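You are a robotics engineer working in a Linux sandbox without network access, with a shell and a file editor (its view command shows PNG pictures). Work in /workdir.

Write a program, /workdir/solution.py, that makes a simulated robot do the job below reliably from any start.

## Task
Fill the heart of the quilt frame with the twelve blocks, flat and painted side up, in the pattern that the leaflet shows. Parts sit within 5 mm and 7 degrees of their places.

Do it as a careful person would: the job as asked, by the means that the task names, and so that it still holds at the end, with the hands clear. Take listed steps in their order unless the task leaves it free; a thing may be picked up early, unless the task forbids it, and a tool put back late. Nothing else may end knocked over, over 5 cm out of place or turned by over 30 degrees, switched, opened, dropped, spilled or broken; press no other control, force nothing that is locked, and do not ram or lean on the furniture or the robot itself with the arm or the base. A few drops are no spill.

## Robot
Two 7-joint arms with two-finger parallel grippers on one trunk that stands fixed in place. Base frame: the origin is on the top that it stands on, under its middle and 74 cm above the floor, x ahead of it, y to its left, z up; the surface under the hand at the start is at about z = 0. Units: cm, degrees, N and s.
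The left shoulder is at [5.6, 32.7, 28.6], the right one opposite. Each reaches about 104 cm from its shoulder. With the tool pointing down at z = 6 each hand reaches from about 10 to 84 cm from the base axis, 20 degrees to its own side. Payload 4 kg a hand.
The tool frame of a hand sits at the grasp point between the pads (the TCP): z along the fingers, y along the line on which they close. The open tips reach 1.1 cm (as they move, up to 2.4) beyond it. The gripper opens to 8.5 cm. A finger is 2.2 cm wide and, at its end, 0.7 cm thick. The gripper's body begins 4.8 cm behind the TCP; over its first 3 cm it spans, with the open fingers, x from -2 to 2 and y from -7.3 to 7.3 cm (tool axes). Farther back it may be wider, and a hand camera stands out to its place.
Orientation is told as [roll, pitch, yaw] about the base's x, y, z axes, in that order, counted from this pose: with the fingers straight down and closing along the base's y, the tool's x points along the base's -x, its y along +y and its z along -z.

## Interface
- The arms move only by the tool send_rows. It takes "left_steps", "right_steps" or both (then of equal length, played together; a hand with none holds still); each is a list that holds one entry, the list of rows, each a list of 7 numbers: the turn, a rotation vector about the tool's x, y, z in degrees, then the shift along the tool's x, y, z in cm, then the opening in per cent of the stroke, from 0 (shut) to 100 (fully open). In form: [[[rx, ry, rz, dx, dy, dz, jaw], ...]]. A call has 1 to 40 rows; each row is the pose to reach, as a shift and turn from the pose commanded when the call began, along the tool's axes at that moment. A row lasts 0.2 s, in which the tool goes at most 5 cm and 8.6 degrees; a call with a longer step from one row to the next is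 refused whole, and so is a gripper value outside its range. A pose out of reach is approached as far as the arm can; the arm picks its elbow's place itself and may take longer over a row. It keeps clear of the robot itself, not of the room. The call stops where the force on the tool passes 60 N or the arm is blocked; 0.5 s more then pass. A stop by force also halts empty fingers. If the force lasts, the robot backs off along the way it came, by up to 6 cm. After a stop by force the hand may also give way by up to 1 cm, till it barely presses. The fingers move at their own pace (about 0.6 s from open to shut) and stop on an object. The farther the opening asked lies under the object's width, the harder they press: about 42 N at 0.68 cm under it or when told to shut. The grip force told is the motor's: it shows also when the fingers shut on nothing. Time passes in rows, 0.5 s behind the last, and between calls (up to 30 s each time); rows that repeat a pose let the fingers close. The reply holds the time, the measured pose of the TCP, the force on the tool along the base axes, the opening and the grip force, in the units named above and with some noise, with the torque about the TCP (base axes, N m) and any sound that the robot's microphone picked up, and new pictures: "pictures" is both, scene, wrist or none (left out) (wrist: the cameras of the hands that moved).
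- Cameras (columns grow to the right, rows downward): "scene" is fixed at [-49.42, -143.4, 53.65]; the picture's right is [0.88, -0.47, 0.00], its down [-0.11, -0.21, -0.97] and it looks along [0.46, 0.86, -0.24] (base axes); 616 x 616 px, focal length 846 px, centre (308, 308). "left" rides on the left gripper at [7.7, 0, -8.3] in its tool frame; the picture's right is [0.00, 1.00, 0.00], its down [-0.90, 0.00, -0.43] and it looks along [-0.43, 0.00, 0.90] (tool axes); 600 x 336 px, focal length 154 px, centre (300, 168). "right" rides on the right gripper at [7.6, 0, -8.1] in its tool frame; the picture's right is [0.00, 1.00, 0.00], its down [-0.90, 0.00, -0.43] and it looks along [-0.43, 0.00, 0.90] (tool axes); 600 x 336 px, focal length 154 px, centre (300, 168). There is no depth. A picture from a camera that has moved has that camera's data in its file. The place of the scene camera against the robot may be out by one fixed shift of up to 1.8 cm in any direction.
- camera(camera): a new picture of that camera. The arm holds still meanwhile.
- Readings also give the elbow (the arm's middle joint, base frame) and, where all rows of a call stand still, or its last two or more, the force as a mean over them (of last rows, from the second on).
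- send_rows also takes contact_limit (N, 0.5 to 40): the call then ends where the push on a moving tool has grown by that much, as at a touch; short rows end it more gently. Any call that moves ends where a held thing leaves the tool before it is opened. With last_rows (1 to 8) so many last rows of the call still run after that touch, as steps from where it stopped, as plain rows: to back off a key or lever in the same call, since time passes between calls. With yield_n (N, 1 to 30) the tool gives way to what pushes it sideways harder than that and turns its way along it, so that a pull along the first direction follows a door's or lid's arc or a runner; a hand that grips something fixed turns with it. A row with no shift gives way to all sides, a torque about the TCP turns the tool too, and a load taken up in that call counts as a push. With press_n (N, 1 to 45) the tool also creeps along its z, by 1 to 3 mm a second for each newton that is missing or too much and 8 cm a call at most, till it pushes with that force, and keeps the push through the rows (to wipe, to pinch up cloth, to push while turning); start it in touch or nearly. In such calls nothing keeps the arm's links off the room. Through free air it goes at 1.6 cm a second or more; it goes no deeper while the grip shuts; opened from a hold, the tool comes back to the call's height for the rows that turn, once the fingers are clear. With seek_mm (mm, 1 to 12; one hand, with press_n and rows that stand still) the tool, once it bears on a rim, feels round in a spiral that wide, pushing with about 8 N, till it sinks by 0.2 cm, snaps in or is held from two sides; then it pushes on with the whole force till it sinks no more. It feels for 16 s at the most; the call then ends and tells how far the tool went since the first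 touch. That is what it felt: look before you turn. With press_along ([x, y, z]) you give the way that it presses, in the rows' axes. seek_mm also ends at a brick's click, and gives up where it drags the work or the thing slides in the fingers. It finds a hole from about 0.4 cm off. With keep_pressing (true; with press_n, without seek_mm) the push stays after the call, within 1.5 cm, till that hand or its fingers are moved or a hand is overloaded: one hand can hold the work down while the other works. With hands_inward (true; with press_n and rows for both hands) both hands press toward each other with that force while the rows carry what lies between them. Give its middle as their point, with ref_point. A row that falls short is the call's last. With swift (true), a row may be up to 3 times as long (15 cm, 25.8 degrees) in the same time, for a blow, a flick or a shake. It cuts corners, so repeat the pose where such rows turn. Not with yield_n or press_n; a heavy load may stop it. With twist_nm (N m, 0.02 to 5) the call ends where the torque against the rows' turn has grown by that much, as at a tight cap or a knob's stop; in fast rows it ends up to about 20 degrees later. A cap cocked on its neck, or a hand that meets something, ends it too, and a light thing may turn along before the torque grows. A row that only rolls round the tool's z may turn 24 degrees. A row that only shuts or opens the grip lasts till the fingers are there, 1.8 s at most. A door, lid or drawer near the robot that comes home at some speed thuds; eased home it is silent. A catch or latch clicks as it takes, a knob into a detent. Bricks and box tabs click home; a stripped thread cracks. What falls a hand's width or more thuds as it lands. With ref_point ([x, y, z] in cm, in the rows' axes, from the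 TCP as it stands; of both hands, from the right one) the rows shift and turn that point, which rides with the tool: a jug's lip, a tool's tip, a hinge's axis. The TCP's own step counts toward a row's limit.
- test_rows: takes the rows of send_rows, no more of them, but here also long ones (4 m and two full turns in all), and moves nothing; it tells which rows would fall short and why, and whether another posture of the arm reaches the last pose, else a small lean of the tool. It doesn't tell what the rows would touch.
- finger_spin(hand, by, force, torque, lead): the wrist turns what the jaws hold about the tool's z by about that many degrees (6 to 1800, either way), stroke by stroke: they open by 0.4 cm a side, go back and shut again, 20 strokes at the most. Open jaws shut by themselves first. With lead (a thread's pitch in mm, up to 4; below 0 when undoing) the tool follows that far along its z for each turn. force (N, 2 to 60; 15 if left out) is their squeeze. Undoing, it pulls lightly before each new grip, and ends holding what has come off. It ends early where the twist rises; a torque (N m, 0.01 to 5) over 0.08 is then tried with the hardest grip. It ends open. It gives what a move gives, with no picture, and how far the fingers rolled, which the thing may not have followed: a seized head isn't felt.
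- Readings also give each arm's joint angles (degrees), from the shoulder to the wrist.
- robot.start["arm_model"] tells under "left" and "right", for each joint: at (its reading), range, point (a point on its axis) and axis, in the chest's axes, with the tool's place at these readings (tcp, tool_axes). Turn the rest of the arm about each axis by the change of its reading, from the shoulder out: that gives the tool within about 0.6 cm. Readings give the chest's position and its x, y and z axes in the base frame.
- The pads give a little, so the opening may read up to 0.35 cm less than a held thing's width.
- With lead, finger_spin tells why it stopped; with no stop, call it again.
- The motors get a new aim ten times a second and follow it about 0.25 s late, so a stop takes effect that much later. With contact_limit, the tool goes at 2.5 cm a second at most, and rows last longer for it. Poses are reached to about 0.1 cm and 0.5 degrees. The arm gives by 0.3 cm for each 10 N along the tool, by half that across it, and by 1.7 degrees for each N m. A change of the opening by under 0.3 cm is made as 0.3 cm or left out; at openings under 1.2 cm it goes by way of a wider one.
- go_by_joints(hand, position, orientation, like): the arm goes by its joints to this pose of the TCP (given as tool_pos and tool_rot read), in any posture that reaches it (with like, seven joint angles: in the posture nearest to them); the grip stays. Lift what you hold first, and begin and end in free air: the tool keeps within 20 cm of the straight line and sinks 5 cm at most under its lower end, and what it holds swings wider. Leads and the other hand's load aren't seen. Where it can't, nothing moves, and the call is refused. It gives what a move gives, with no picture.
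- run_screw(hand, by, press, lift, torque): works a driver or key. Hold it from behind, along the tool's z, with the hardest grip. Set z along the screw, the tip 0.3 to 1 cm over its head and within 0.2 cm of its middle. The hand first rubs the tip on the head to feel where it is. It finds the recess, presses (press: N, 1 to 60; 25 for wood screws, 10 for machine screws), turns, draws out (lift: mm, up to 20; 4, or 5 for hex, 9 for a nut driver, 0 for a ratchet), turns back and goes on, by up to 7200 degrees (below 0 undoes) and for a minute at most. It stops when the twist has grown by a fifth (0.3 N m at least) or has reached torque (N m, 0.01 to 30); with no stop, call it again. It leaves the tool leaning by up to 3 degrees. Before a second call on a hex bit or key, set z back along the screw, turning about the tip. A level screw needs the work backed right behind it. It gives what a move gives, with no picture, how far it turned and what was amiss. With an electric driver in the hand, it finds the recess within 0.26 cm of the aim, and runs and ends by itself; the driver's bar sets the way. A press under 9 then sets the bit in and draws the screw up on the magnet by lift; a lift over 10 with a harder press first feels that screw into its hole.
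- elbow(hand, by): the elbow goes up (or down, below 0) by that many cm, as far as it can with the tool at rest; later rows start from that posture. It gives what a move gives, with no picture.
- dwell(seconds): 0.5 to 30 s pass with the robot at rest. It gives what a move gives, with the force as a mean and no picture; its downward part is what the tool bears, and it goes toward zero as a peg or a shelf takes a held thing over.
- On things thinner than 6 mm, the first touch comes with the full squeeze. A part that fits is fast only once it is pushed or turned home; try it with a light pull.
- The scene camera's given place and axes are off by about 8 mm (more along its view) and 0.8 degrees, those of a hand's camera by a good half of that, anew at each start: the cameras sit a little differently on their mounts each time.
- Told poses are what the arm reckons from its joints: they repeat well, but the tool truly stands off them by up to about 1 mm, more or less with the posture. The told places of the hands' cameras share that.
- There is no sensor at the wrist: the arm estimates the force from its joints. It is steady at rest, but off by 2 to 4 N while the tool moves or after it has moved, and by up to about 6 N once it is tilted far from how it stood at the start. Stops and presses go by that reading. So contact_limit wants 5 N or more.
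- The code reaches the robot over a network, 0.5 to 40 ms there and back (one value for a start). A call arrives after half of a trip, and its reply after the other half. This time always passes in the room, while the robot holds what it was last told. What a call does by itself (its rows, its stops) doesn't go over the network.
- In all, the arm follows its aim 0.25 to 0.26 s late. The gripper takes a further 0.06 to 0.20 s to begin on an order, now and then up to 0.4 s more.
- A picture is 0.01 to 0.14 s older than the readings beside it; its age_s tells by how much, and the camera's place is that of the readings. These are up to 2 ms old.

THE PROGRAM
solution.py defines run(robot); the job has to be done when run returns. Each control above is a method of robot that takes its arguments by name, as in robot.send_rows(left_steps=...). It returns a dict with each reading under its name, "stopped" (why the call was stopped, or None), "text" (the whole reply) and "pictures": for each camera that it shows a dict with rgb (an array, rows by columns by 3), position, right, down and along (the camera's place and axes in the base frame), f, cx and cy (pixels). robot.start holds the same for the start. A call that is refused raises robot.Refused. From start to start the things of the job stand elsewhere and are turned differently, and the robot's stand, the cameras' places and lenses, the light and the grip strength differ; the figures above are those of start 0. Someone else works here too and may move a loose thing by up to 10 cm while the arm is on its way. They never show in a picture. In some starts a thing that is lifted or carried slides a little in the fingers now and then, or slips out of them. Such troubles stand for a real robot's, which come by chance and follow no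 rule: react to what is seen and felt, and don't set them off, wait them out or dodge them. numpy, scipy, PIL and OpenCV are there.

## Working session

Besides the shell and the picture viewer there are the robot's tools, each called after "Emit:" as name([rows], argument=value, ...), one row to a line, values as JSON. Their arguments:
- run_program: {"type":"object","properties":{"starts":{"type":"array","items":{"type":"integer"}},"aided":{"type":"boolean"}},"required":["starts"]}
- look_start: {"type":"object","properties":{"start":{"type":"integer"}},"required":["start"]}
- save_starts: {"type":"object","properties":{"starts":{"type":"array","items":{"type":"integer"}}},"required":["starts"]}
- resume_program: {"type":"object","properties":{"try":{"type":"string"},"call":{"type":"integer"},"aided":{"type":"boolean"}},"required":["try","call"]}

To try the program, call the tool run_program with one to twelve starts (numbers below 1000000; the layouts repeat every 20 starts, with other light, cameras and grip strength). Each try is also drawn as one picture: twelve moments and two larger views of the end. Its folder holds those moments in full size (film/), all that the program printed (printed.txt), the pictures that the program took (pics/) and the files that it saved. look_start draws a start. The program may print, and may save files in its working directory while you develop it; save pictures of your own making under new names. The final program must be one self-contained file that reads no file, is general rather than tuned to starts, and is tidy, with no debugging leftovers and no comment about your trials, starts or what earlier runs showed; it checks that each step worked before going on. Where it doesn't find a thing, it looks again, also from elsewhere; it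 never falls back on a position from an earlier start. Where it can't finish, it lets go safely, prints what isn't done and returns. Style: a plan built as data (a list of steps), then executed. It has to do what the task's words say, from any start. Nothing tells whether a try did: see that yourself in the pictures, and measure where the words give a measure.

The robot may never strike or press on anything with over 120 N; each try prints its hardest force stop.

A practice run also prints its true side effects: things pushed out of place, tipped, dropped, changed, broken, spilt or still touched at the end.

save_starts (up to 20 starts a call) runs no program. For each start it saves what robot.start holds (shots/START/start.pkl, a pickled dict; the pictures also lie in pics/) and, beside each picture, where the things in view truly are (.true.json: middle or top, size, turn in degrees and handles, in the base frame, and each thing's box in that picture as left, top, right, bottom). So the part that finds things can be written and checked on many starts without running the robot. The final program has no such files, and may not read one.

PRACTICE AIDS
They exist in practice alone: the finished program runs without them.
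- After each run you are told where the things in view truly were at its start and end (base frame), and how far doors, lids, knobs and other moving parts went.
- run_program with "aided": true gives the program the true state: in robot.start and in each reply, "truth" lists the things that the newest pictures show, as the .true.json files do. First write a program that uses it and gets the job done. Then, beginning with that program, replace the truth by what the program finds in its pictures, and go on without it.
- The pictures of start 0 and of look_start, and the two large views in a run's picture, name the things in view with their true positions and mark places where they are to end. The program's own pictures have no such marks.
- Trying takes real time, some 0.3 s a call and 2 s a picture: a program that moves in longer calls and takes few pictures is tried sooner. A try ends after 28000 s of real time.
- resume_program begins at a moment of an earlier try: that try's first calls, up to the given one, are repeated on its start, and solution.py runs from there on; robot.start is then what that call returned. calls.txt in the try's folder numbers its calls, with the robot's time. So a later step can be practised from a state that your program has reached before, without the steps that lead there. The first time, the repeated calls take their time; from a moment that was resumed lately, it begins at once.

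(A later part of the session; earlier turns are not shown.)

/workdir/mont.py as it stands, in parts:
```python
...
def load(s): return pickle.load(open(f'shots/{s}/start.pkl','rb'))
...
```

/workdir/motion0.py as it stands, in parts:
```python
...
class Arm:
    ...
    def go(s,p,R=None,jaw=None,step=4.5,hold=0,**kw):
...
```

View /workdir/tmp/a.png

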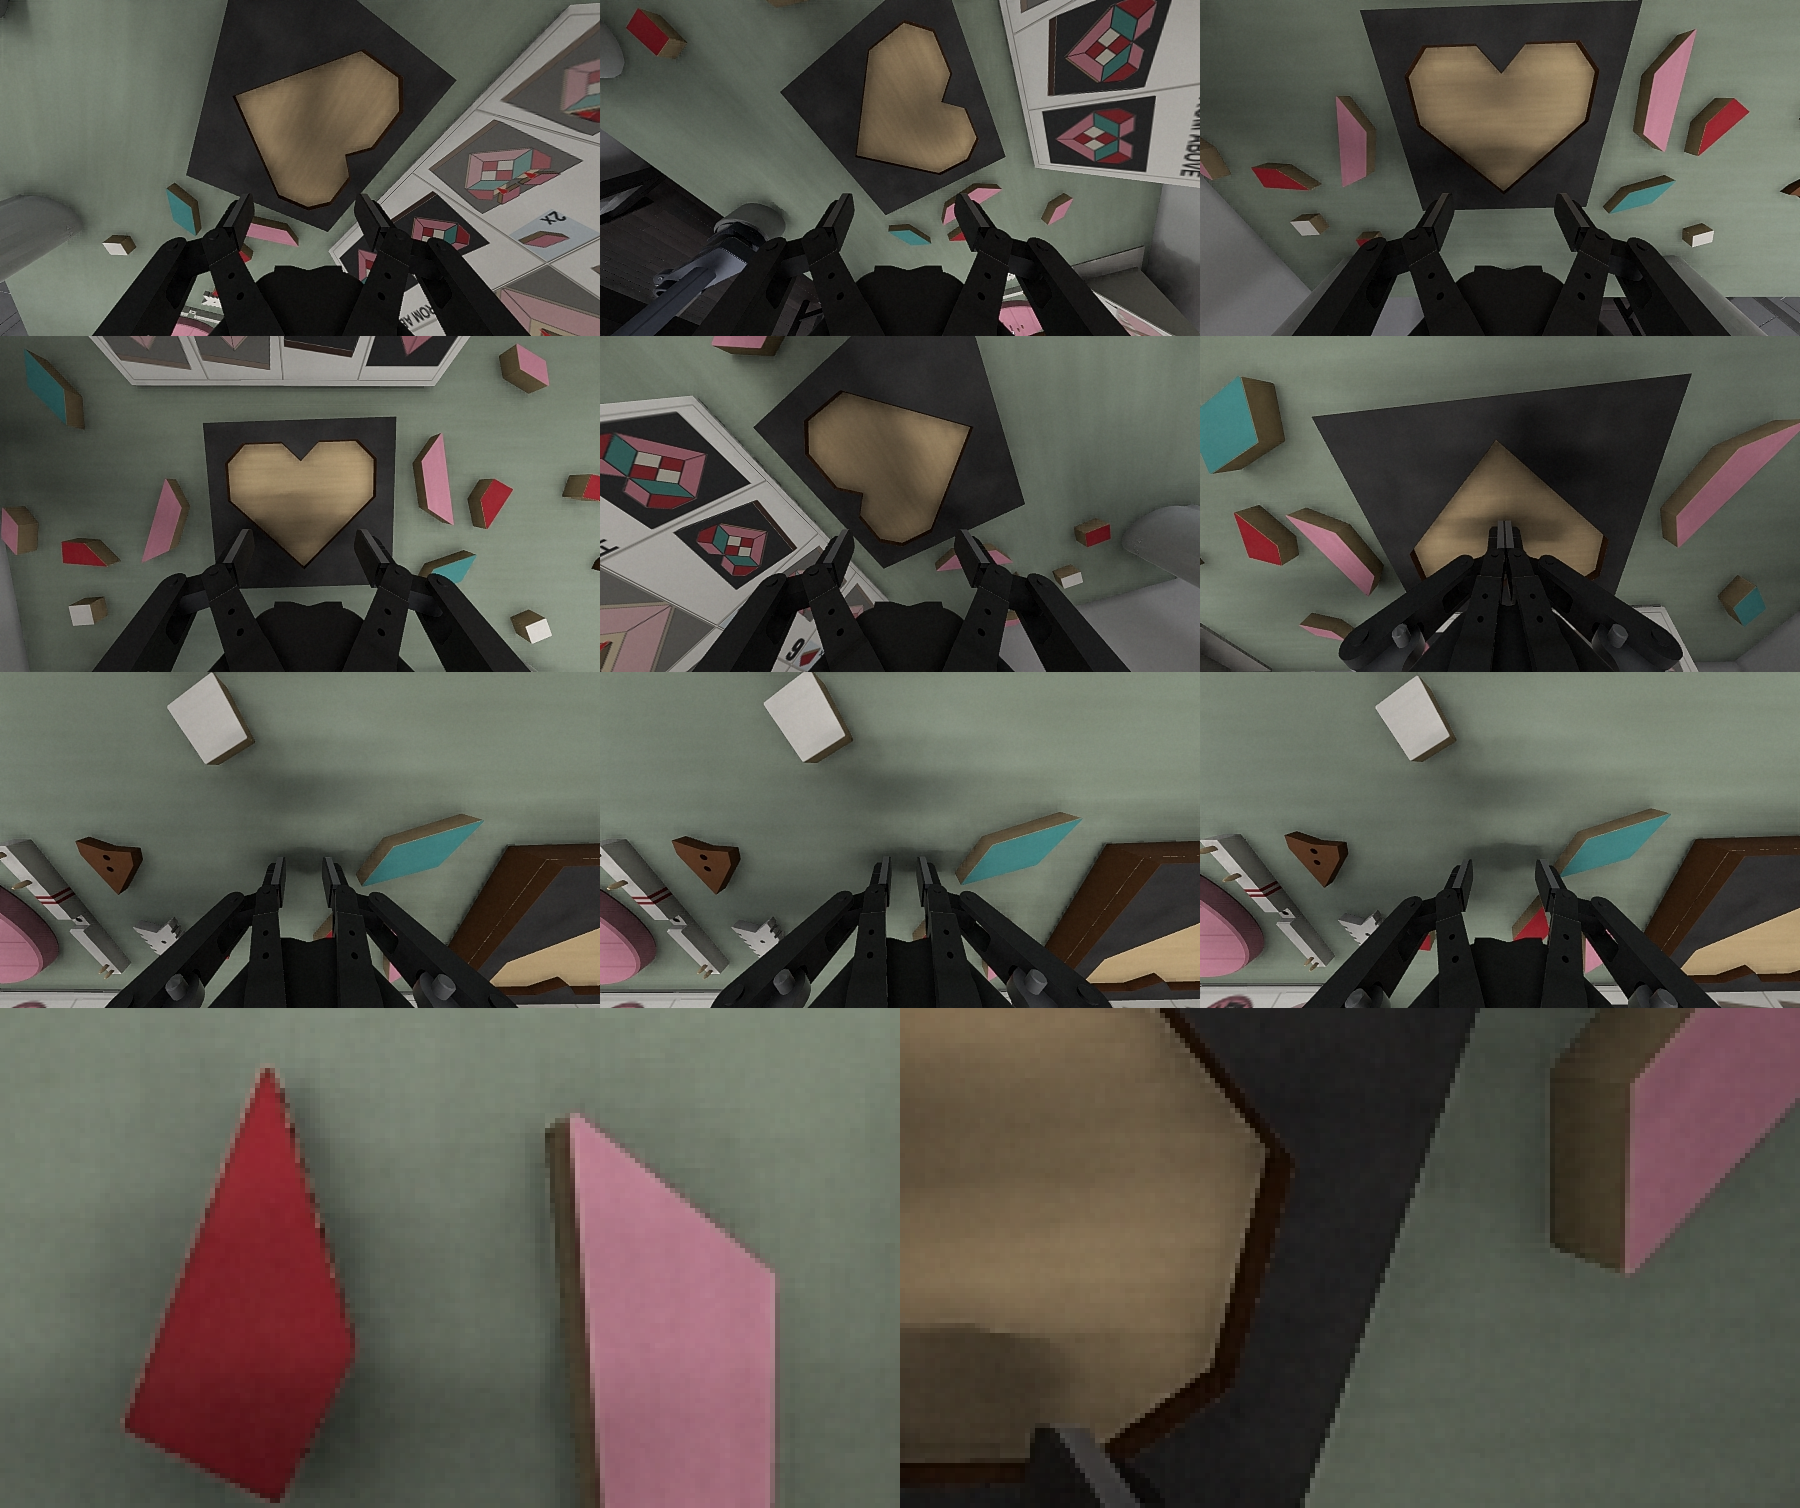

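```bash
cd /workdir; cat > tmp/ba.py <<'E'
import cv2,numpy as np,pickle
from scipy.spatial.transform import Rotation as Rot
from scipy.optimize import least_squares
from scipy.ndimage import map_coordinates
np.set_printoptions(precision=3,suppress=True,linewidth=170)
log=pickle.load(open('runs/003_start0/log.pkl','rb'))[:12]+pickle.load(open('runs/002_start0/log.pkl','rb'))[8:]
P=[r['pictures']['right'] for r in log]
def cam(p,c,e=np.zeros(6)):
    C=np.stack([p['right'],p['down'],p['along']],1); U,_,V=np.linalg.svd(C); C=U@V
    return p['position']+C@c[:3]+e[:3], Rot.from_rotvec(np.radians(e[3:])).as_matrix()@C@Rot.from_rotvec(np.radians(c[3:6])).as_matrix()
def proj(o,C,X,c):
    d=(X-o)@C; q=d[...,:2]/d[...,2:]; q=q*(1+c[6]+c[7]*(q**2).sum(-1,keepdims=True))
    return q*154.1+[299.5,167.5]
G=np.array([(0,0),(4,4),(4,6),(3,7),(1,7),(0,6),(-1,7),(-3,7),(-4,6),(-4,4)],float)
def offs(V,d):
    t=np.roll(V,-1,0)-V; t/=np.linalg.norm(t,axis=1)[:,None]; n=np.stack([t[:,1],-t[:,0]],1)
    c=(n*V).sum(1)+d
    return np.array([np.linalg.solve([n[i-1],n[i]],[c[i-1],c[i]]) for i in range(len(V))])
def world(V,pose,z):
    a=np.radians(pose[2]); R=np.array([[np.cos(a),-np.sin(a)],[np.sin(a),np.cos(a)]])
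    return np.c_[V@R.T+pose[:2],np.full(len(V),z)]
def model(g):
    H=offs(G*2.4-[0,8.4],g[:10]); O=np.array([(-12,-11),(12,-11),(12,11),(-12,11)],float)
    return H,O,g[10]
def measure(img,a,b,w):
    L=np.linalg.norm(b-a); 
    if L<10: return np.zeros((0,2))
    t=(b-a)/L; n=np.array([t[1],-t[0]]); s=np.arange(4,L-4,3.); k=np.arange(-w-2,w+2.01,.25)
    c=a+s[:,None]*t; c=c[(c[:,0]>8)&(c[:,0]<591)&(c[:,1]>8)&(c[:,1]<327)&~((c[:,1]>182)&(abs(c[:,0]-300)>35))&(c[:,1]<255)]
    if not len(c): return c
    X=c[:,None,None]+k[None,:,None,None]*n+np.array([-1,0,1])[None,None,:,None]*t
    pr=map_coordinates(img,[X[...,1],X[...,0]],order=1,mode='nearest').mean(2)
    g=abs(pr[:,4:]-pr[:,:-4]); kk=k[2:-2]; out=[]
    for i in range(len(c)):
        j=np.argmax(g[i]*(abs(kk)<=w)); 
        if g[i,j]<8: continue
        m=abs(kk-kk[j])<=1.25; ww=np.maximum(g[i]-.3*g[i,j],0)*m
        out.append(c[i]+n*(ww@kk)/ww.sum())
    return np.array(out).reshape(-1,2)
N=len(P)
x=np.r_[np.zeros(8),36.8,2.9,-88,np.zeros(10),2.6,np.zeros(6*N)]; x[2]=-1
def un(x): return x[:8],x[8:11],x[11:22],x[22:].reshape(N,6)
for it,w in enumerate((9,6,3,2,1.5)):
    c,fp,g,E=un(x); H,O,zf=model(g); obs=[]
    for i,p in enumerate(P):
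        o,C=cam(p,c,E[i]); img=p['rgb'].astype(float)@[.3,.59,.11]
        for kind,V in enumerate((H,O)):
            W=world(V,fp,3.5)
            for k in range(len(V)):
                a,b=W[k],W[(k+1)%len(V)]; t=b-a; n=np.array([t[1],-t[0],0]); facing=(o-a)@n
                if kind==1 and facing>0: continue
                low=kind==0 and facing<0
                dz=[0,0,zf-3.5 if low else 0]
                if min(((np.array([a,b])-o)@C)[:,2])<3: continue
                q=measure(img,proj(o,C,a+dz,c),proj(o,C,b+dz,c),w)
                if len(q)>2: obs.append((i,kind,k,low,q))
    def res(x,split=False):
        c,fp,g,E=un(x); H,O,zf=model(g); W=[world(H,fp,3.5),world(O,fp,3.5)]; cams=[cam(p,c,E[i]) for i,p in enumerate(P)]; out=[]
        for i,kind,k,low,q in obs:
            o,C=cams[i]; ab=W[kind][[k,(k+1)%len(W[kind])]]+[0,0,zf-3.5 if low else 0]
            d=(ab-o)@C; l=np.cross(d[0],d[1]); l/=np.linalg.norm(l[:2])
            u=(q-[299.5,167.5])/154.1/(1+c[6]); u=u*(1-c[7]*(u**2).sum(1,keepdims=True))
            out.append((u@l[:2]+l[2])*154.1)
        if split: return out
        s=1 if it>1 else 100
        return np.concatenate(out+[(E/[.05,.05,.05,.1,.1,.1]).ravel()*.5,g[:10]*s*.1,[(g[10]-2.6)*s],c[6:]*s*s])
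    r=least_squares(res,x,loss='soft_l1',f_scale=.3,max_nfev=12); x=r.x
    c,fp,g,E=un(x); print(w,c,fp,g,'rms',np.median(abs(np.concatenate(res(x,True))))*1.48)
print(E); print(model(g)[0])
pickle.dump(x,open('tmp/ba.pkl','wb'))
E
time python3 tmp/ba.py
```

```text
9 [-0.313  0.001 -1.168  0.014 -0.1   -0.051  0.001 -0.002] [ 36.914   2.906 -88.018] [-0.008  0.012  0.009  0.011  0.     0.017  0.017  0.005 -0.002  0.008  2.6  ] rms 0.5886542710083451
6 [-0.384 -0.002 -1.239 -0.043  0.119 -0.059 -0.001  0.   ] [ 36.907   2.88  -88.073] [0.056 0.06  0.07  0.065 0.063 0.049 0.062 0.073 0.066 0.066 2.664] rms 0.09618482369332577
3 [-0.419 -0.019 -1.235 -0.063  0.187 -0.084 -0.001 -0.   ] [ 36.892   2.886 -88.024] [0.058 0.063 0.07  0.063 0.059 0.054 0.062 0.073 0.064 0.061 2.664] rms 0.09051096587855524
2 [-0.419 -0.019 -1.235 -0.062  0.186 -0.084 -0.001 -0.   ] [ 36.892   2.886 -88.024] [0.058 0.063 0.07  0.063 0.059 0.054 0.062 0.073 0.064 0.061 2.664] rms 0.09076786046956181
1.5 [-0.419 -0.019 -1.235 -0.062  0.186 -0.084 -0.001 -0.   ] [ 36.892   2.886 -88.024] [0.058 0.062 0.07  0.063 0.059 0.054 0.062 0.073 0.064 0.061 2.664] rms 0.09086005016501081
[[-0.008  0.002  0.009  0.012  0.025  0.014]
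 [ 0.076  0.031 -0.     0.096 -0.023 -0.012]
 [-0.02   0.013  0.011  0.014 -0.008 -0.032]
 [ 0.003  0.004 -0.024  0.004  0.091 -0.047]
 [ 0.001 -0.006 -0.004  0.043  0.131  0.018]
 [ 0.016  0.002 -0.016  0.096  0.101 -0.034]
 [-0.013  0.003 -0.016  0.046  0.051 -0.03 ]
 [-0.011  0.008 -0.016  0.038  0.063 -0.006]
 [-0.008  0.002 -0.002  0.015  0.011 -0.013]
 [-0.011 -0.011  0.002  0.101  0.01  -0.013]
 [-0.001 -0.003  0.001  0.093  0.029  0.031]
 [-0.004 -0.006  0.001  0.017  0.032  0.062]
 [ 0.008  0.007 -0.02   0.01   0.033  0.011]
 [ 0.034  0.004 -0.01   0.018  0.022  0.026]
 [-0.019 -0.008  0.02   0.015  0.01   0.024]
 [ 0.01  -0.024  0.016  0.019  0.067  0.002]
 [ 0.009 -0.019  0.006  0.037 -0.022 -0.029]
 [-0.008  0.003  0.001  0.005  0.007  0.015]]
[[-0.003 -8.484]
 [ 9.662  1.181]
 [ 9.662  6.036]
 [ 7.236  8.463]
 [ 2.379  8.463]
 [-0.004  6.08 ]
 [-2.386  8.462]
 [-7.24   8.462]
 [-9.664  6.039]
 [-9.664  1.177]]
real	0m32.690s
user	0m37.905s
sys	0m0.248s
```

```bash
cd /workdir; cat > tmp/kin.py <<'E'
import numpy as np,pickle,re
from scipy.spatial.transform import Rotation as Rot
np.set_printoptions(precision=1,suppress=True,linewidth=170)
st=pickle.load(open('shots/0/start.pkl','rb'))
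R0=np.diag([-1.,1,-1])
def rpy(r,p,y): return Rot.from_euler('xyz',[r,p,y],degrees=True).as_matrix()@R0
class K:
    def __init__(s,m,ch):
        s.at=np.radians(m['at']); s.pt=np.array(m['point'])+ch; s.ax=np.array(m['axis']); s.ax/=np.linalg.norm(s.ax,axis=1)[:,None]
        s.tcp=np.array(m['tcp'])+ch; s.R=np.array(m['tool_axes']).T
    def fk(s,q):
        R=np.eye(3); t=np.zeros(3); P=[];A=[]
        for i in range(7):
            p=R@s.pt[i]+t; a=R@s.ax[i]; P.append(p);A.append(a)
            Q=Rot.from_rotvec(a*(q[i]-s.at[i])).as_matrix(); R=Q@R; t=Q@(t-p)+p
        return R@s.tcp+t,R@s.R,np.array(P),np.array(A)
    def step(s,q,p,R,W):
        for _ in range(3):
            x,Q,P,A=s.fk(q); J=np.vstack([np.cross(A,x-P).T,A.T]); e=np.r_[p-x,Rot.from_matrix(R@Q.T).as_rotvec()]
            q=q+W*(J.T@np.linalg.solve((J*W)@J.T+1e-6*np.eye(6),e))
        return q
if __name__=='__main__':
  k=K(st['arm_model']['right'],np.array(st['chest position']))
  for run in ('002','003'):
    q=k.at; 
    for l in open(f'runs/{run}_start0/printed.txt').read().split('\n')[:23]:
        m=re.findall(r'\[([^\]]*)\]',l)
        if not l.startswith('right [') : continue
        p=np.array(eval(m[1])); R=rpy(*eval(m[2])); q1=np.radians(eval(m[4]))
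        p0,Q0,_,_=k.fk(q); rv=Rot.from_matrix(Q0.T@R).as_rotvec(); qq=q
        for t in np.linspace(0,1,30)[1:]: qq=k.step(qq,p0+(p-p0)*t,Q0@Rot.from_rotvec(rv*t).as_matrix(),np.ones(7))
        print(np.degrees(q1),np.degrees(q1-qq),np.round(np.linalg.norm(k.fk(q1)[0]-p),2), np.round(k.fk(q1)[2][3]-k.fk(qq)[2][3],1))
        q=q1
for s in range(20):
    d=pickle.load(open(f'shots/{s}/start.pkl','rb')); print(s,d['left_joint angles'],d['left_elbow'],d['right_joint angles'],d['right_elbow'])
E
python3 tmp/kin.py
```

```text
[  8.6  25.5 -35.2  83.8  15.1  75.1 135.1] [-0.2  0.1 -0.3 -0.   0.1  0.  -0.1] 0.05 [ 0.1 -0.  -0. ]
[ 34.3  23.3  -9.6 121.7 106.8  38.5  44.1] [ 0.3  0.1  0.3 -0.  -0.1 -0.1 -0. ] 0.08 [-0.   0.1 -0. ]
[ 38.9  37.1 -14.  133.5 121.6  55.9  15.9] [-0.2  0.1 -0.3  0.   0.1  0.1 -0. ] 0.06 [ 0.1 -0.  -0. ]
[ 42.7  30.6 -13.3 108.   92.1  46.7  54.7] [ 0.2  0.   0.3 -0.  -0.  -0.1 -0.1] 0.02 [-0.1  0.1 -0. ]
[ 49.6  40.8 -13.4 118.4 105.3  54.7  28.4] [ 0.1 -0.   0.1 -0.  -0.1 -0.  -0. ] 0.04 [-0.  0.  0.]
[ 49.4  39.2 -15.7  91.2  83.3  54.5  64. ] [ 0.2 -0.   0.4  0.1 -0.  -0.4 -0.1] 0.05 [-0.1  0.   0. ]
[ 56.8  46.7 -13.2 101.   92.8  56.6  41.7] [ 0.2 -0.   0.4  0.1 -0.  -0.3 -0.1] 0.05 [-0.1  0.1  0. ]
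[ 44.3  55.5 -43.6  69.4  94.8  76.6  73.4] [-11.2   6.  -26.2  -0.5  17.3  14.2  -1.2] 0.04 [ 6.6 -2.4 -3.3]
[ 49.2  61.3 -40.5  79.4  99.4  78.   56. ] [ 0.1 -0.1  0.3  0.1 -0.2 -0.2 -0. ] 0.13 [-0.1  0.   0. ]
[ 14.6  26.3 -35.3  86.6  15.8  71.9 128.1] [-0.2  0.  -0.3  0.   0.2 -0.  -0.1] 0.02 [ 0.  -0.1 -0. ]
[ 26.2  38.7 -31.9  86.   22.2  61.6 117. ] [-0.2  0.1 -0.4  0.1  0.3 -0.1 -0.3] 0.04 [ 0.1 -0.1 -0. ]
[ 20.2  52.7 -37.3  71.2  10.3  80.4 127.3] [-0.1  0.1 -0.2 -0.   0.1  0.  -0.2] 0.05 [ 0.1 -0.  -0.1]
[ 36.5  33.6 -20.3  95.4  38.3  46.6 102.5] [ 0.9 -0.2  1.3  0.1 -0.8 -0.3  0.5] 0.08 [-0.3  0.3  0.1]
[ 33.9  34.  -16.1  98.8  12.   48.8  64.6] [-0.5  0.  -0.8 -0.   0.6  0.  -0.5] 0.07 [ 0.1 -0.2 -0. ]
[ 46.8  26.4  -2.  101.7   1.1  52.   10.8] [-0.6  0.1 -0.8  0.   0.4 -0.  -0.4] 0.08 [ 0.2 -0.1 -0. ]
[ 62.8  31.7  14.3 102.1 -10.1  47.6 -43.4] [ 0.7  0.   1.1  0.  -0.8  0.1  0.8] 0.04 [-0.2  0.2 -0. ]
[ 83.5  30.7  29.  112.7   5.4  29.5 -63.7] [-0.3 -0.  -0.4 -0.   0.5  0.  -0.4] 0.03 [ 0.1 -0.   0. ]
[40.1 23.3 -8.2 94.2  3.6 62.6 40.9] [-0.7  0.1 -1.1 -0.   0.6 -0.1 -0.5] 0.07 [ 0.2 -0.1 -0. ]
[ 29.1  41.9 -27.2  91.6  22.7  52.  115.6] [ 0.2 -0.1  0.3  0.  -0.3 -0.1  0.3] 0.01 [-0.1  0.1  0. ]
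[ 26.2  45.7 -42.3  87.4  34.   60.2 162.9] [ 0.3 -0.1  0.6 -0.1 -0.4 -0.2  0.3] 0.08 [-0.1  0.1  0. ]
[  21.2   87.8 -117.3   88.9   88.   117.4  175.5] [ -1.   41.2 -61.9   0.   47.5  50.8 -25.2] 0.06 [ 11.5   3.1 -27.1]
[  8.2  70.8 -91.7  88.8  70.5  92.   78.9] [ -4.6 -16.5  22.7  -0.1 -16.7 -22.4   5.4] 0.05 [-2.  -3.5 11.8]
[ 10.3  73.5 -88.7  98.1  73.7  86.5  68.7] [ 0.1 -0.1  0.1 -0.  -0.1 -0.1 -0. ] 0.08 [-0.   0.   0.1]
[ 10.5  75.7 -85.9  99.4  76.4  83.8  67.8] [ 0.  -0.5  0.5  0.1 -0.3 -0.5  0.1] 0.05 [-0.1  0.   0.3]
[ 10.6  76.7 -85.6  99.6  77.4  83.7  67.5] [ 0.   0.3 -0.3  0.   0.3  0.4 -0.1] 0.06 [ 0.   0.  -0.2]
[ 10.5  76.6 -85.6  99.6  77.3  83.7  67.5] [ 0.  -0.   0.1 -0.  -0.  -0.   0. ] 0.07 [-0.  0.  0.]
[ 10.5  76.6 -85.6  99.6  77.3  83.7  67.5] [-0.   0.   0.1 -0.   0.   0.  -0. ] 0.06 [ 0.  0. -0.]
[ 10.5  76.5 -85.7  99.5  77.2  83.7  67.6] [ 0.  -0.   0.  -0.1 -0.  -0.   0. ] 0.04 [-0.  0.  0.]
[ 10.5  76.4 -85.8  99.5  77.1  83.8  67.6] [ 0. -0. -0. -0.  0.  0. -0.] 0.04 [-0.  0.  0.]
[ 10.4  72.3 -89.2  97.2  72.5  87.1  69.4] [ 0.  -0.1  0.1 -0.  -0.  -0.1  0.1] 0.04 [-0.  -0.   0.1]
0 [-129.5, -44.5, -69.5, 91.4, -42.4, 103.0, -124.5] [24.3, 9.29, 58.2] [9.4, 35.4, -32.4, 68.3, 18.4, 81.1, 140.4] [29.9, -29.71, 63.1]
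1 [-102.3, -28.2, -75.2, 111.3, -27.9, 77.9, -144.7] [9.28, 12.92, 65.4] [40.6, 16.9, -3.2, 83.3, 1.0, 79.8, 136.1] [15.6, -25.49, 68.89]
2 [-80.4, -36.7, -45.5, 128.6, -25.6, 80.0, -134.1] [1.0, 8.01, 62.09] [47.5, 24.4, -1.7, 80.6, 0.7, 74.9, 130.8] [18.1, -20.58, 66.91]
3 [-112.8, -44.9, -58.9, 110.3, -37.5, 95.5, -120.9] [16.9, 4.92, 58.0] [48.2, 23.0, -0.7, 70.4, 0.3, 86.6, 131.2] [17.3, -21.09, 67.3]
4 [-105.9, -36.7, -70.0, 101.9, -34.2, 91.9, -141.1] [12.1, 8.1, 62.0] [21.5, 27.3, -20.6, 81.3, 9.7, 73.1, 137.2] [24.0, -26.49, 66.1]
5 [24.0, 16.8, 59.5, 85.6, -14.5, 85.7, -144.5] [17.89, 28.6, 68.7] [45.5, 20.5, -1.3, 76.6, 0.5, 82.9, 133.2] [16.7, -22.9, 67.98]
6 [-80.1, -37.4, -41.8, 126.4, -23.9, 83.7, -132.7] [0.8, 7.6, 61.7] [46.8, 21.0, 0.3, 77.7, -0.2, 81.2, 133.4] [16.7, -22.39, 67.89]
7 [-46.6, 4.9, 28.6, 92.9, -2.4, 82.9, -104.7] [8.19, 36.19, 70.49] [48.0, 21.6, 1.1, 75.8, -0.4, 82.5, 133.1] [16.8, -21.78, 67.71]
8 [-6.7, 5.2, 26.6, 92.3, -2.3, 83.1, -146.5] [10.0, 34.1, 70.49] [51.4, 27.1, 0.6, 76.5, -0.3, 76.5, 129.3] [18.4, -18.4, 66.01]
9 [-90.3, -21.3, -60.8, 114.8, -19.1, 76.7, -144.1] [5.2, 17.21, 67.62] [44.0, 18.6, -1.1, 78.1, 0.4, 83.3, 134.9] [16.02, -24.09, 68.49]
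10 [-102.0, -29.5, -58.2, 121.4, -25.4, 76.6, -126.1] [9.62, 12.09, 64.89] [48.1, 21.8, 0.6, 70.3, -0.2, 87.8, 132.5] [16.8, -21.68, 67.7]
11 [-94.7, -26.8, -53.5, 107.2, -21.3, 89.5, -135.5] [6.82, 13.6, 65.91] [52.4, 23.4, 5.6, 72.4, -2.2, 84.4, 133.0] [16.6, -20.11, 67.2]
12 [-116.4, -50.0, -60.1, 117.3, -41.7, 92.5, -113.8] [19.7, 3.42, 55.18] [48.8, 22.3, 1.3, 73.4, -0.5, 84.3, 132.5] [16.9, -21.3, 67.5]
13 [-74.9, -9.8, -65.1, 104.1, -9.0, 80.1, -168.3] [3.1, 25.8, 69.91] [38.7, 18.3, -6.0, 88.4, 2.0, 73.4, 135.1] [16.59, -25.21, 68.6]
14 [-22.5, 23.1, 23.2, 79.7, -9.1, 78.9, -134.3] [21.32, 39.99, 67.2] [50.7, 23.2, 3.8, 78.4, -1.6, 78.4, 133.1] [16.98, -20.5, 67.21]
15 [16.8, 15.8, 48.1, 100.6, -12.6, 69.1, -145.2] [17.6, 30.31, 68.9] [47.8, 23.2, -0.6, 77.5, 0.2, 79.2, 131.6] [17.5, -21.1, 67.3]
16 [-129.0, -46.4, -72.5, 98.2, -44.1, 96.6, -122.9] [24.71, 8.4, 57.2] [47.2, 20.3, 1.2, 74.5, -0.4, 85.2, 134.0] [16.29, -22.6, 68.02]
17 [10.2, 27.7, 51.6, 86.2, -22.0, 76.7, -136.7] [25.8, 30.19, 65.57] [50.6, 26.0, -0.1, 73.3, 0.0, 80.6, 129.3] [18.09, -19.11, 66.41]
18 [-131.3, -39.5, -65.6, 97.7, -35.9, 99.0, -114.7] [23.31, 11.99, 60.69] [52.1, 25.4, 3.6, 77.3, -1.6, 77.3, 131.5] [17.49, -19.09, 66.61]
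19 [-133.3, -39.4, -62.1, 97.1, -35.0, 101.6, -110.2] [24.0, 12.61, 60.79] [47.9, 22.7, -0.8, 70.3, 0.3, 86.9, 131.4] [17.32, -21.32, 67.4]
```

```bash
cd /workdir; cat > tmp/blk.py <<'E'
exec(open('tmp/ba.py').read().split("N=len(P)")[0])
x=pickle.load(open('tmp/ba.pkl','rb')); c=x[:8]; E=x[22:].reshape(-1,6)
bl=[(40.2,-15.9,13),(34,22.7,159),(52.4,36.6,41),(26.5,-18.8,-70),(37.1,-23.8,-27),(29.7,34.6,-95),(55.4,-27.1,-117),(33,45,167),(15.7,27.3,93),(17.5,-33.8,-64)]
out=[]
for bx,by,a in bl:
    u,v=np.meshgrid((np.arange(420)-209.5)/28,-(np.arange(150)-74.5)/28)
    X=world(np.c_[u.ravel(),v.ravel()],np.array([bx,by,a]),1.8); sc=[]
    for i,p in enumerate(P):
        o,C=cam(p,c,E[i]); q=proj(o,C,np.array([bx,by,1.8]),c); d=(np.array([bx,by,1.8])-o)@C
        ok=d[2]>0 and 20<q[0]<580 and 15<q[1]<175
        sc.append(d[2]**3/(o[2]-1.8) if ok else 1e9)
    row=[]
    for i in np.argsort(sc)[:2]:
        o,C=cam(P[i],c,E[i]); m=proj(o,C,X,c).reshape(150,420,2).astype(np.float32)
        im=cv2.remap(P[i]['rgb'],m[...,0],m[...,1],cv2.INTER_CUBIC)[:,:,::-1].copy()
        cv2.drawMarker(im,(210,75),(0,255,255),0,8); row.append(im)
    out.append(np.hstack(row))
cv2.imwrite('tmp/a.png',cv2.convertScaleAbs(np.hstack([np.vstack(out[::2]),np.vstack(out[1::2])]),alpha=1.3))
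E
python3 tmp/blk.py
```

```text
(no output)
```

View /workdir/tmp/a.png

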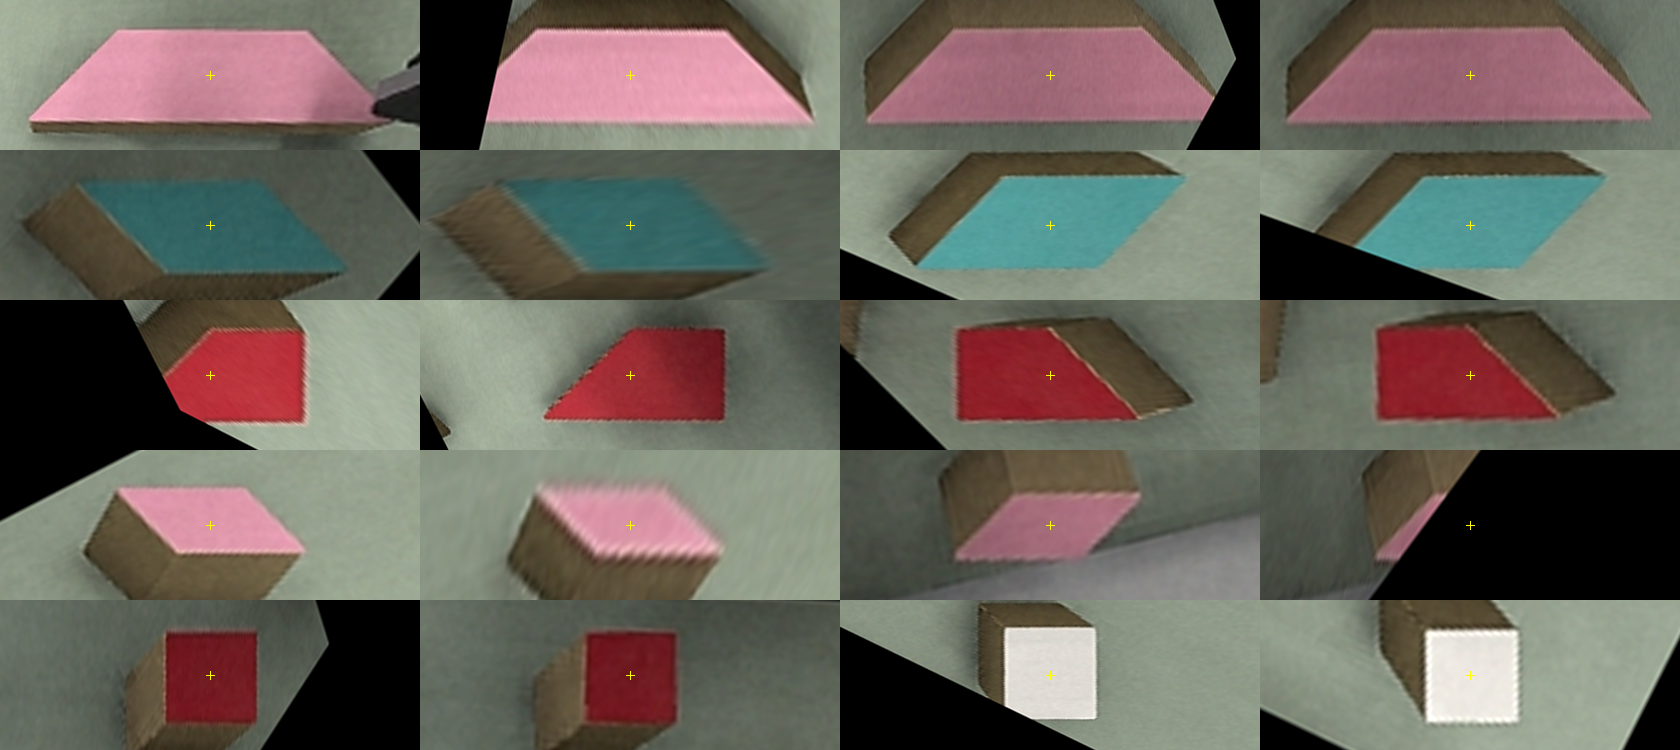

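```bash
cd /workdir; cat motion0.py > solution.py; cat >> solution.py <<'E'
def run(robot):
    log=[]
    A=Arm(robot,'right'); B=Arm(robot,'left')
    A.go([35,-25,30])
    B.go([35,30,30],jaw=48)
    # right camera looks along +y
    def side(y,z,x=35):
        R=Rot.from_euler('z',90,degrees=True).as_matrix()@rpy(0,-64.5,0)
        return [x,y,z],R
    p,R=side(0,40)
    print(robot.go_by_joints(hand='right',position=p,orientation=list(Rot.from_matrix(R@R0).as_euler('xyz',degrees=True)))['text'])
    A.p,A.R=np.array(p,float),R
    for yaw in (0,90,180):
        rb=B.go([35,30,30],rpy(0,0,yaw),hold=1)
        for y,z in ((12,48),(20,38)):
            r=A.go(*side(y,z),pictures='wrist',hold=1); log.append(r)
        A.go(*side(5,44))
    B.go([35,30,30],rpy(0,0,90),jaw=48)
    A.go(*side(-10,44))
    for x in (20,35,50):
        r=B.go([x,36,25],rpy(0,0,90),pictures='wrist',hold=1); log.append(r)
    for x in (45,25):
        r=B.go([x,30,40],Rot.from_euler('z',90,degrees=True).as_matrix()@rpy(0,-50,0),pictures='wrist',hold=1); log.append(r)
    pickle.dump(log,open('log.pkl','wb'))
E
```

```text
(no output)
```

Emit:
run_program(starts=[0])

```text
start 0: the program ran to its end; ended at 43 s after 22 calls; force stops 0; side effects: none; picture: runs/004_start0/film.png
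truly, at the start (base frame, cm): quilt frame middle [36.8, 2.9, 1.8], turned -88.0 degrees; pink long wedge block middle [40.2, -15.9, 0.9], turned 13.0 degrees; pink long wedge block middle [34.0, 22.7, 0.9], turned 159.0 degrees; teal wide slant block middle [52.4, 36.6, 0.9], turned 41.0 degrees; teal wide slant block middle [26.5, -18.8, 0.9], turned -70.0 degrees; red short wedge block middle [37.1, -23.8, 0.9], turned -27.0 degrees; red short wedge block middle [29.7, 34.6, 0.9], turned -95.0 degrees; pink slim slant block middle [55.4, -27.1, 0.9], turned -117.0 degrees; pink slim slant block middle [33.0, 45.0, 0.9], turned 167.0 degrees; red square block middle [15.7, 27.3, 0.9], turned 93.0 degrees; white square block middle [17.5, -33.8, 0.9], turned -64.0 degrees; white square block middle [20.0, 36.5, 0.9], turned -176.0 degrees; red square block middle [39.5, -38.6, 0.9], turned 79.0 degrees; leaflet middle [63.2, 5.5, 13.3], turned -90.0 degrees
truly, at the end (base frame, cm): quilt frame middle [36.8, 2.9, 1.8], turned -88.0 degrees; pink long wedge block middle [40.2, -15.9, 0.9], turned 13.0 degrees; pink long wedge block middle [34.0, 22.7, 0.9], turned 159.0 degrees; teal wide slant block middle [52.4, 36.6, 0.9], turned 41.0 degrees; teal wide slant block middle [26.5, -18.8, 0.9], turned -70.0 degrees; red short wedge block middle [37.1, -23.8, 0.9], turned -27.0 degrees; red short wedge block middle [29.7, 34.6, 0.9], turned -95.0 degrees; pink slim slant block middle [55.4, -27.1, 0.9], turned -117.0 degrees; pink slim slant block middle [33.0, 45.0, 0.9], turned 167.0 degrees; red square block middle [15.7, 27.3, 0.9], turned 93.0 degrees; white square block middle [17.5, -33.8, 0.9], turned -64.0 degrees; white square block middle [20.0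, 36.5, 0.9], turned -176.0 degrees; red square block middle [39.5, -38.6, 0.9], turned 79.0 degrees; white arrow feather middle [40.0, -45.1, 0.5], turned 8.0 degrees; brown arrow head middle [28.9, -46.3, 0.5], turned -15.0 degrees
35.01, 5.0, 44.04] [-0.7, -64.6, 90.4] [-1.4, 2.0, -1.1] 8.52 0.0 [8.4, 3.1, -11.2, 112.0, -72.5, 62.3, -73.4] None t 20.1
left [35. 30. 30.] -> [35.01, 30.03, 29.97] [0.2, 0.0, 61.5] [0.4, -1.8, -0.6] 4.04 0.1 [-119.4, -54.5, -54.1, 107.7, -43.2, 106.2, -175.5] None t 22.4
right [35. 12. 48.] -> [35.0, 5.34, 44.24] [-0.4, -64.6, 90.3] [-1.0, 1.4, -2.0] 8.52 0.2 [8.7, 3.3, -11.4, 111.4, -72.3, 62.2, -74.1] None t 23.2
right [35. 20. 38.] -> [35.01, 13.3, 34.12] [-0.3, -64.6, 90.3] [-1.0, 0.3, -0.4] 8.52 0.1 [17.7, 17.0, -18.0, 117.2, -89.9, 44.3, -53.0] None t 24.5
right [35.  5. 44.] -> [34.96, -1.63, 40.17] [-0.6, -64.5, 90.3] [-1.4, 1.9, -1.5] 8.52 0.1 [-0.2, 3.8, -7.2, 119.2, -71.1, 70.5, -61.6] None t 25.8
left [35. 30. 30.] -> [34.99, 30.01, 29.96] [0.2, -0.2, 72.6] [0.1, -1.0, 0.9] 4.04 0.1 [-127.3, -63.4, -45.9, 107.8, -45.9, 116.8, -175.4] None t 26.7
right [35. 12. 48.] -> [34.99, -1.61, 40.16] [-0.4, -64.6, 90.3] [-1.7, 2.0, -1.5] 8.52 0.1 [-0.2, 4.0, -7.2, 119.1, -71.1, 70.6, -61.7] None t 27.4
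right [35. 20. 38.] -> [35.0, 6.33, 30.21] [-0.3, -64.6, 90.3] [-1.4, 1.7, -2.0] 8.52 0.0 [9.8, 18.1, -14.1, 126.1, -89.8, 52.6, -40.7] None t 28.8
right [35.  5. 44.] -> [34.95, -8.67, 36.18] [-0.5, -64.5, 90.2] [-0.9, 0.9, -2.8] 8.52 0.0 [-9.5, 7.5, -2.3, 124.0, -66.0, 78.0, -49.4] None t 30.1
left [35. 30. 30.] -> [35.0, 29.98, 30.05] [0.2, -0.1, -17.6] [0.7, -0.1, -0.2] 4.04 0.2 [-109.7, -42.0, -63.3, 107.7, -36.9, 93.3, -111.3] None t 33.0
right [ 35. -10.  44.] -> [34.97, -23.68, 36.24] [-0.5, -64.6, 90.2] [-2.3, 2.0, -1.0] 8.52 0.2 [-25.7, 13.6, 8.9, 115.9, -50.4, 97.8, -39.0] None t 34.3
left [20. 36. 25.] -> [40.94, 38.24, 26.5] [-1.2, 0.1, -17.9] [2.5, 0.0, -0.5] 4.04 0.1 [-134.1, -41.0, -80.8, 102.9, -40.7, 87.4, -102.6] stopped in row 5 (left hand): the arm was blocked (hand on something outside); the commanded pose is now the measured one t 36.5
left [35. 36. 25.] -> [35.0, 36.0, 24.98] [0.0, -0.1, 90.1] [1.0, -0.1, 0.3] 4.04 0.0 [-141.8, -70.6, -46.0, 114.9, -49.6, 116.9, -175.4] None t 40.0
left [50. 36. 25.] -> [35.34, 36.01, 25.0] [0.0, 0.0, 90.0] [-0.4, -0.5, 0.4] 4.04 0.1 [-142.0, -70.7, -46.4, 114.4, -50.2, 117.2, -175.8] None t 40.7
left [45. 30. 40.] -> [34.82, 35.76, 25.97] [-0.4, -3.4, 89.6] [0.7, 0.3, -0.9] 4.04 0.1 [-140.2, -72.0, -42.2, 114.5, -48.9, 117.5, -175.2] None t 41.5
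left [25. 30. 40.] -> [18.44, 35.93, 25.87] [-0.5, -3.4, 89.6] [1.5, -0.2, -0.1] 4.04 0.1 [-130.9, -58.5, -25.4, 132.7, -23.7, 99.4, -157.9] None t 43.0
```

```bash
cd /workdir; grep -n "right_tool\|joint\|stopped" runs/004_start0/printed.txt | head -8 | cut -c1-200; python3 -c "
import cv2,numpy as np,pickle
log=pickle.load(open('runs/004_start0/log.pkl','rb'))
ims=[list(r['pictures'].values())[0]['rgb'][:,:,::-1] for r in log]
for r in log: print(r['left_tool_pos'],r['left_tool_rot'],r['right_tool_pos'])
a=[cv2.convertScaleAbs(ims[i],alpha=1.5) for i in (0,1,2,3,4,5,6,7,10)]
cv2.imwrite('tmp/a.png',np.vstack([np.hstack(a[i:i+3]) for i in range(0,9,3)]))
"; ls runs/004_start0/film
```

```text
10:left_joint angles: [-113.8, -47.4, -59.4, 107.7, -40.0, 98.7, -122.2]
12:right_tool_pos: [35.01, -0.04, 39.97]
13:right_tool_rot: [-0.4, -64.6, 90.3]
18:right_joint angles: [2.9, 4.4, -7.2, 119.0, -72.6, 68.0, -62.1]
36:left [20. 36. 25.] -> [40.94, 38.24, 26.5] [-1.2, 0.1, -17.9] [2.5, 0.0, -0.5] 4.04 0.1 [-134.1, -41.0, -80.8, 102.9, -40.7, 87.4, -102.6] stopped in row 5 (left hand): the arm was blocked (hand on
[34.97, 30.04, 30.03] [0.0, -0.1, -0.1] [34.94, 12.04, 47.98]
[34.97, 30.03, 30.03] [0.0, -0.1, -0.1] [34.97, 19.96, 37.95]
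[35.01, 30.02, 29.97] [0.1, 0.0, 61.4] [35.0, 5.34, 44.24]
[35.01, 30.03, 29.96] [0.1, 0.0, 61.4] [35.01, 13.3, 34.12]
[34.99, 30.0, 30.01] [0.2, -0.2, 72.6] [34.99, -1.61, 40.16]
[34.98, 30.01, 30.0] [0.2, -0.2, 72.6] [35.0, 6.33, 30.21]
[40.94, 38.24, 26.5] [-1.2, 0.1, -17.9] [34.99, -23.61, 36.2]
[35.0, 36.0, 24.98] [0.0, -0.1, 90.1] [34.99, -23.61, 36.21]
[35.34, 36.01, 25.0] [0.0, 0.0, 90.0] [34.99, -23.61, 36.2]
[34.82, 35.76, 25.97] [-0.4, -3.4, 89.6] [34.99, -23.61, 36.2]
[18.44, 35.93, 25.87] [-0.5, -3.4, 89.6] [34.98, -23.61, 36.2]
00_0s.png
01_15s.png
02_15s.png
03_20s.png
04_20s.png
05_26s.png
06_26s.png
07_33s.png
08_33s.png
09_40s.png
10_40s.png
11_43s.png
```

View /workdir/tmp/a.png

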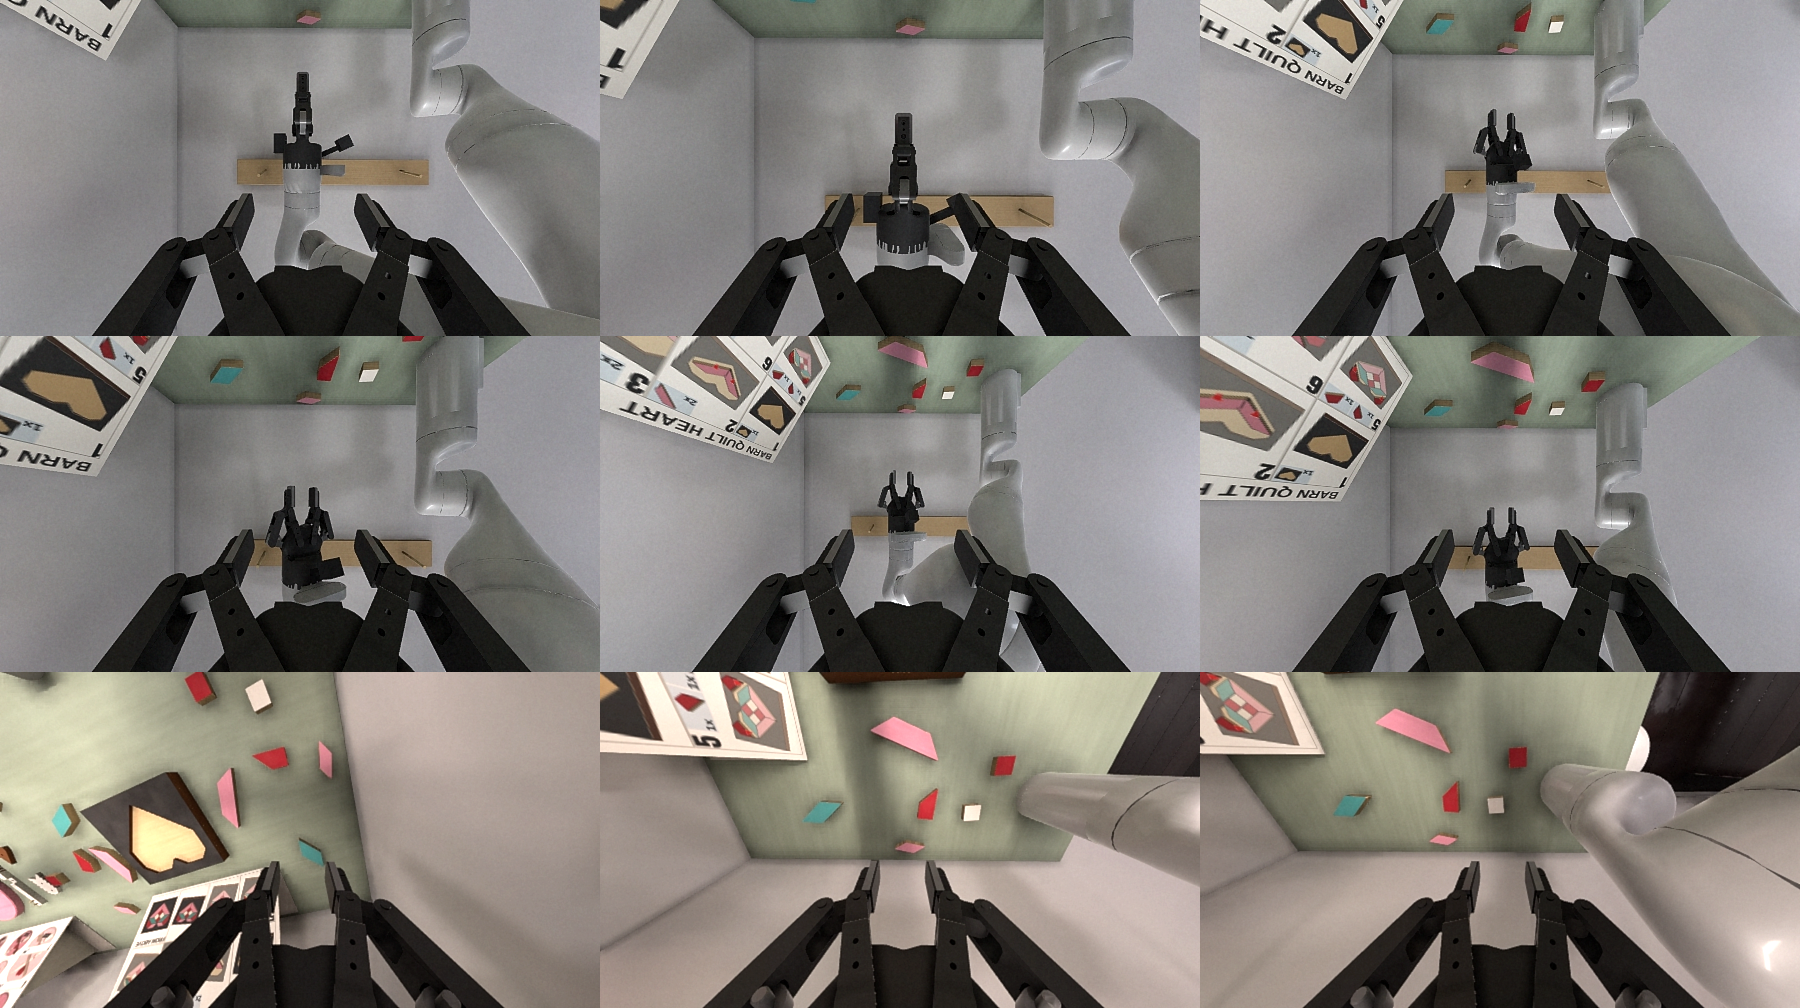

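```bash
cd /workdir; cat > tmp/room.py <<'E'
exec(open('tmp/ba.py').read().split("N=len(P)")[0])
c=pickle.load(open('tmp/ba.pkl','rb'))[:8]
log=pickle.load(open('runs/004_start0/log.pkl','rb'))
P=[list(r['pictures'].values())[0] for r in log]
def rect(p,o,u,v,w,h,s,grid=5):
    a,b=np.meshgrid(np.arange(int(w*s))/s,np.arange(int(h*s))/s)
    X=np.array(o)+a[...,None]*np.array(u)+b[...,None]*np.array(v)
    m=proj(*cam(p,c),X,c).astype(np.float32)
    im=cv2.convertScaleAbs(cv2.remap(p['rgb'],m[...,0],m[...,1],cv2.INTER_CUBIC)[:,:,::-1],alpha=1.7)
    im[::int(grid*s),::3]=(0,0,255); im[::3,::int(grid*s)]=(0,0,255)
    return im
def ray(i,u,v):
    o,C=cam(P[i],c); d=C@[(u-299.5)/154.1,(v-167.5)/154.1,1]; return o,d/np.linalg.norm(d)
def tri(*obs):
    A=0;b=0
    for i,u,v in obs:
        o,d=ray(i,u,v); M=np.eye(3)-np.outer(d,d); A=A+M; b=b+M@o
    return np.linalg.solve(A,b)
for i,u,v in ((0,178,27),(0,380,28),(1,155,38),(1,400,39),(2,193,54),(3,175,68)):
    o,d=ray(i,u,v); print('foot',o-d*o[2]/d[2])
a=np.hstack([rect(P[0],[20,30,70],[1,0,0],[0,0,-1],30,45,14),rect(P[1],[20,30,70],[1,0,0],[0,0,-1],30,45,14),rect(P[5],[20,30,70],[1,0,0],[0,0,-1],30,45,14),rect(P[3],[20,30,70],[1,0,0],[0,0,-1],30,45,14)])
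b=np.hstack([rect(P[i],[-10,50,60],[1,0,0],[0,0,-1],70,25,12) for i in (0,1)])
b2=np.hstack([rect(P[i],[-10,50,60],[1,0,0],[0,0,-1],70,25,12) for i in (2,3)])
cv2.imwrite('tmp/a.png',np.vstack([a,b,b2]))
E
python3 tmp/room.py
```

```text
foot [74.334 49.415  0.   ]
foot [ 9.877 49.249  0.   ]
foot [74.346 49.682  0.   ]
foot [ 8.486 49.515  0.   ]
foot [74.149 49.391  0.   ]
foot [74.368 49.654  0.   ]
```

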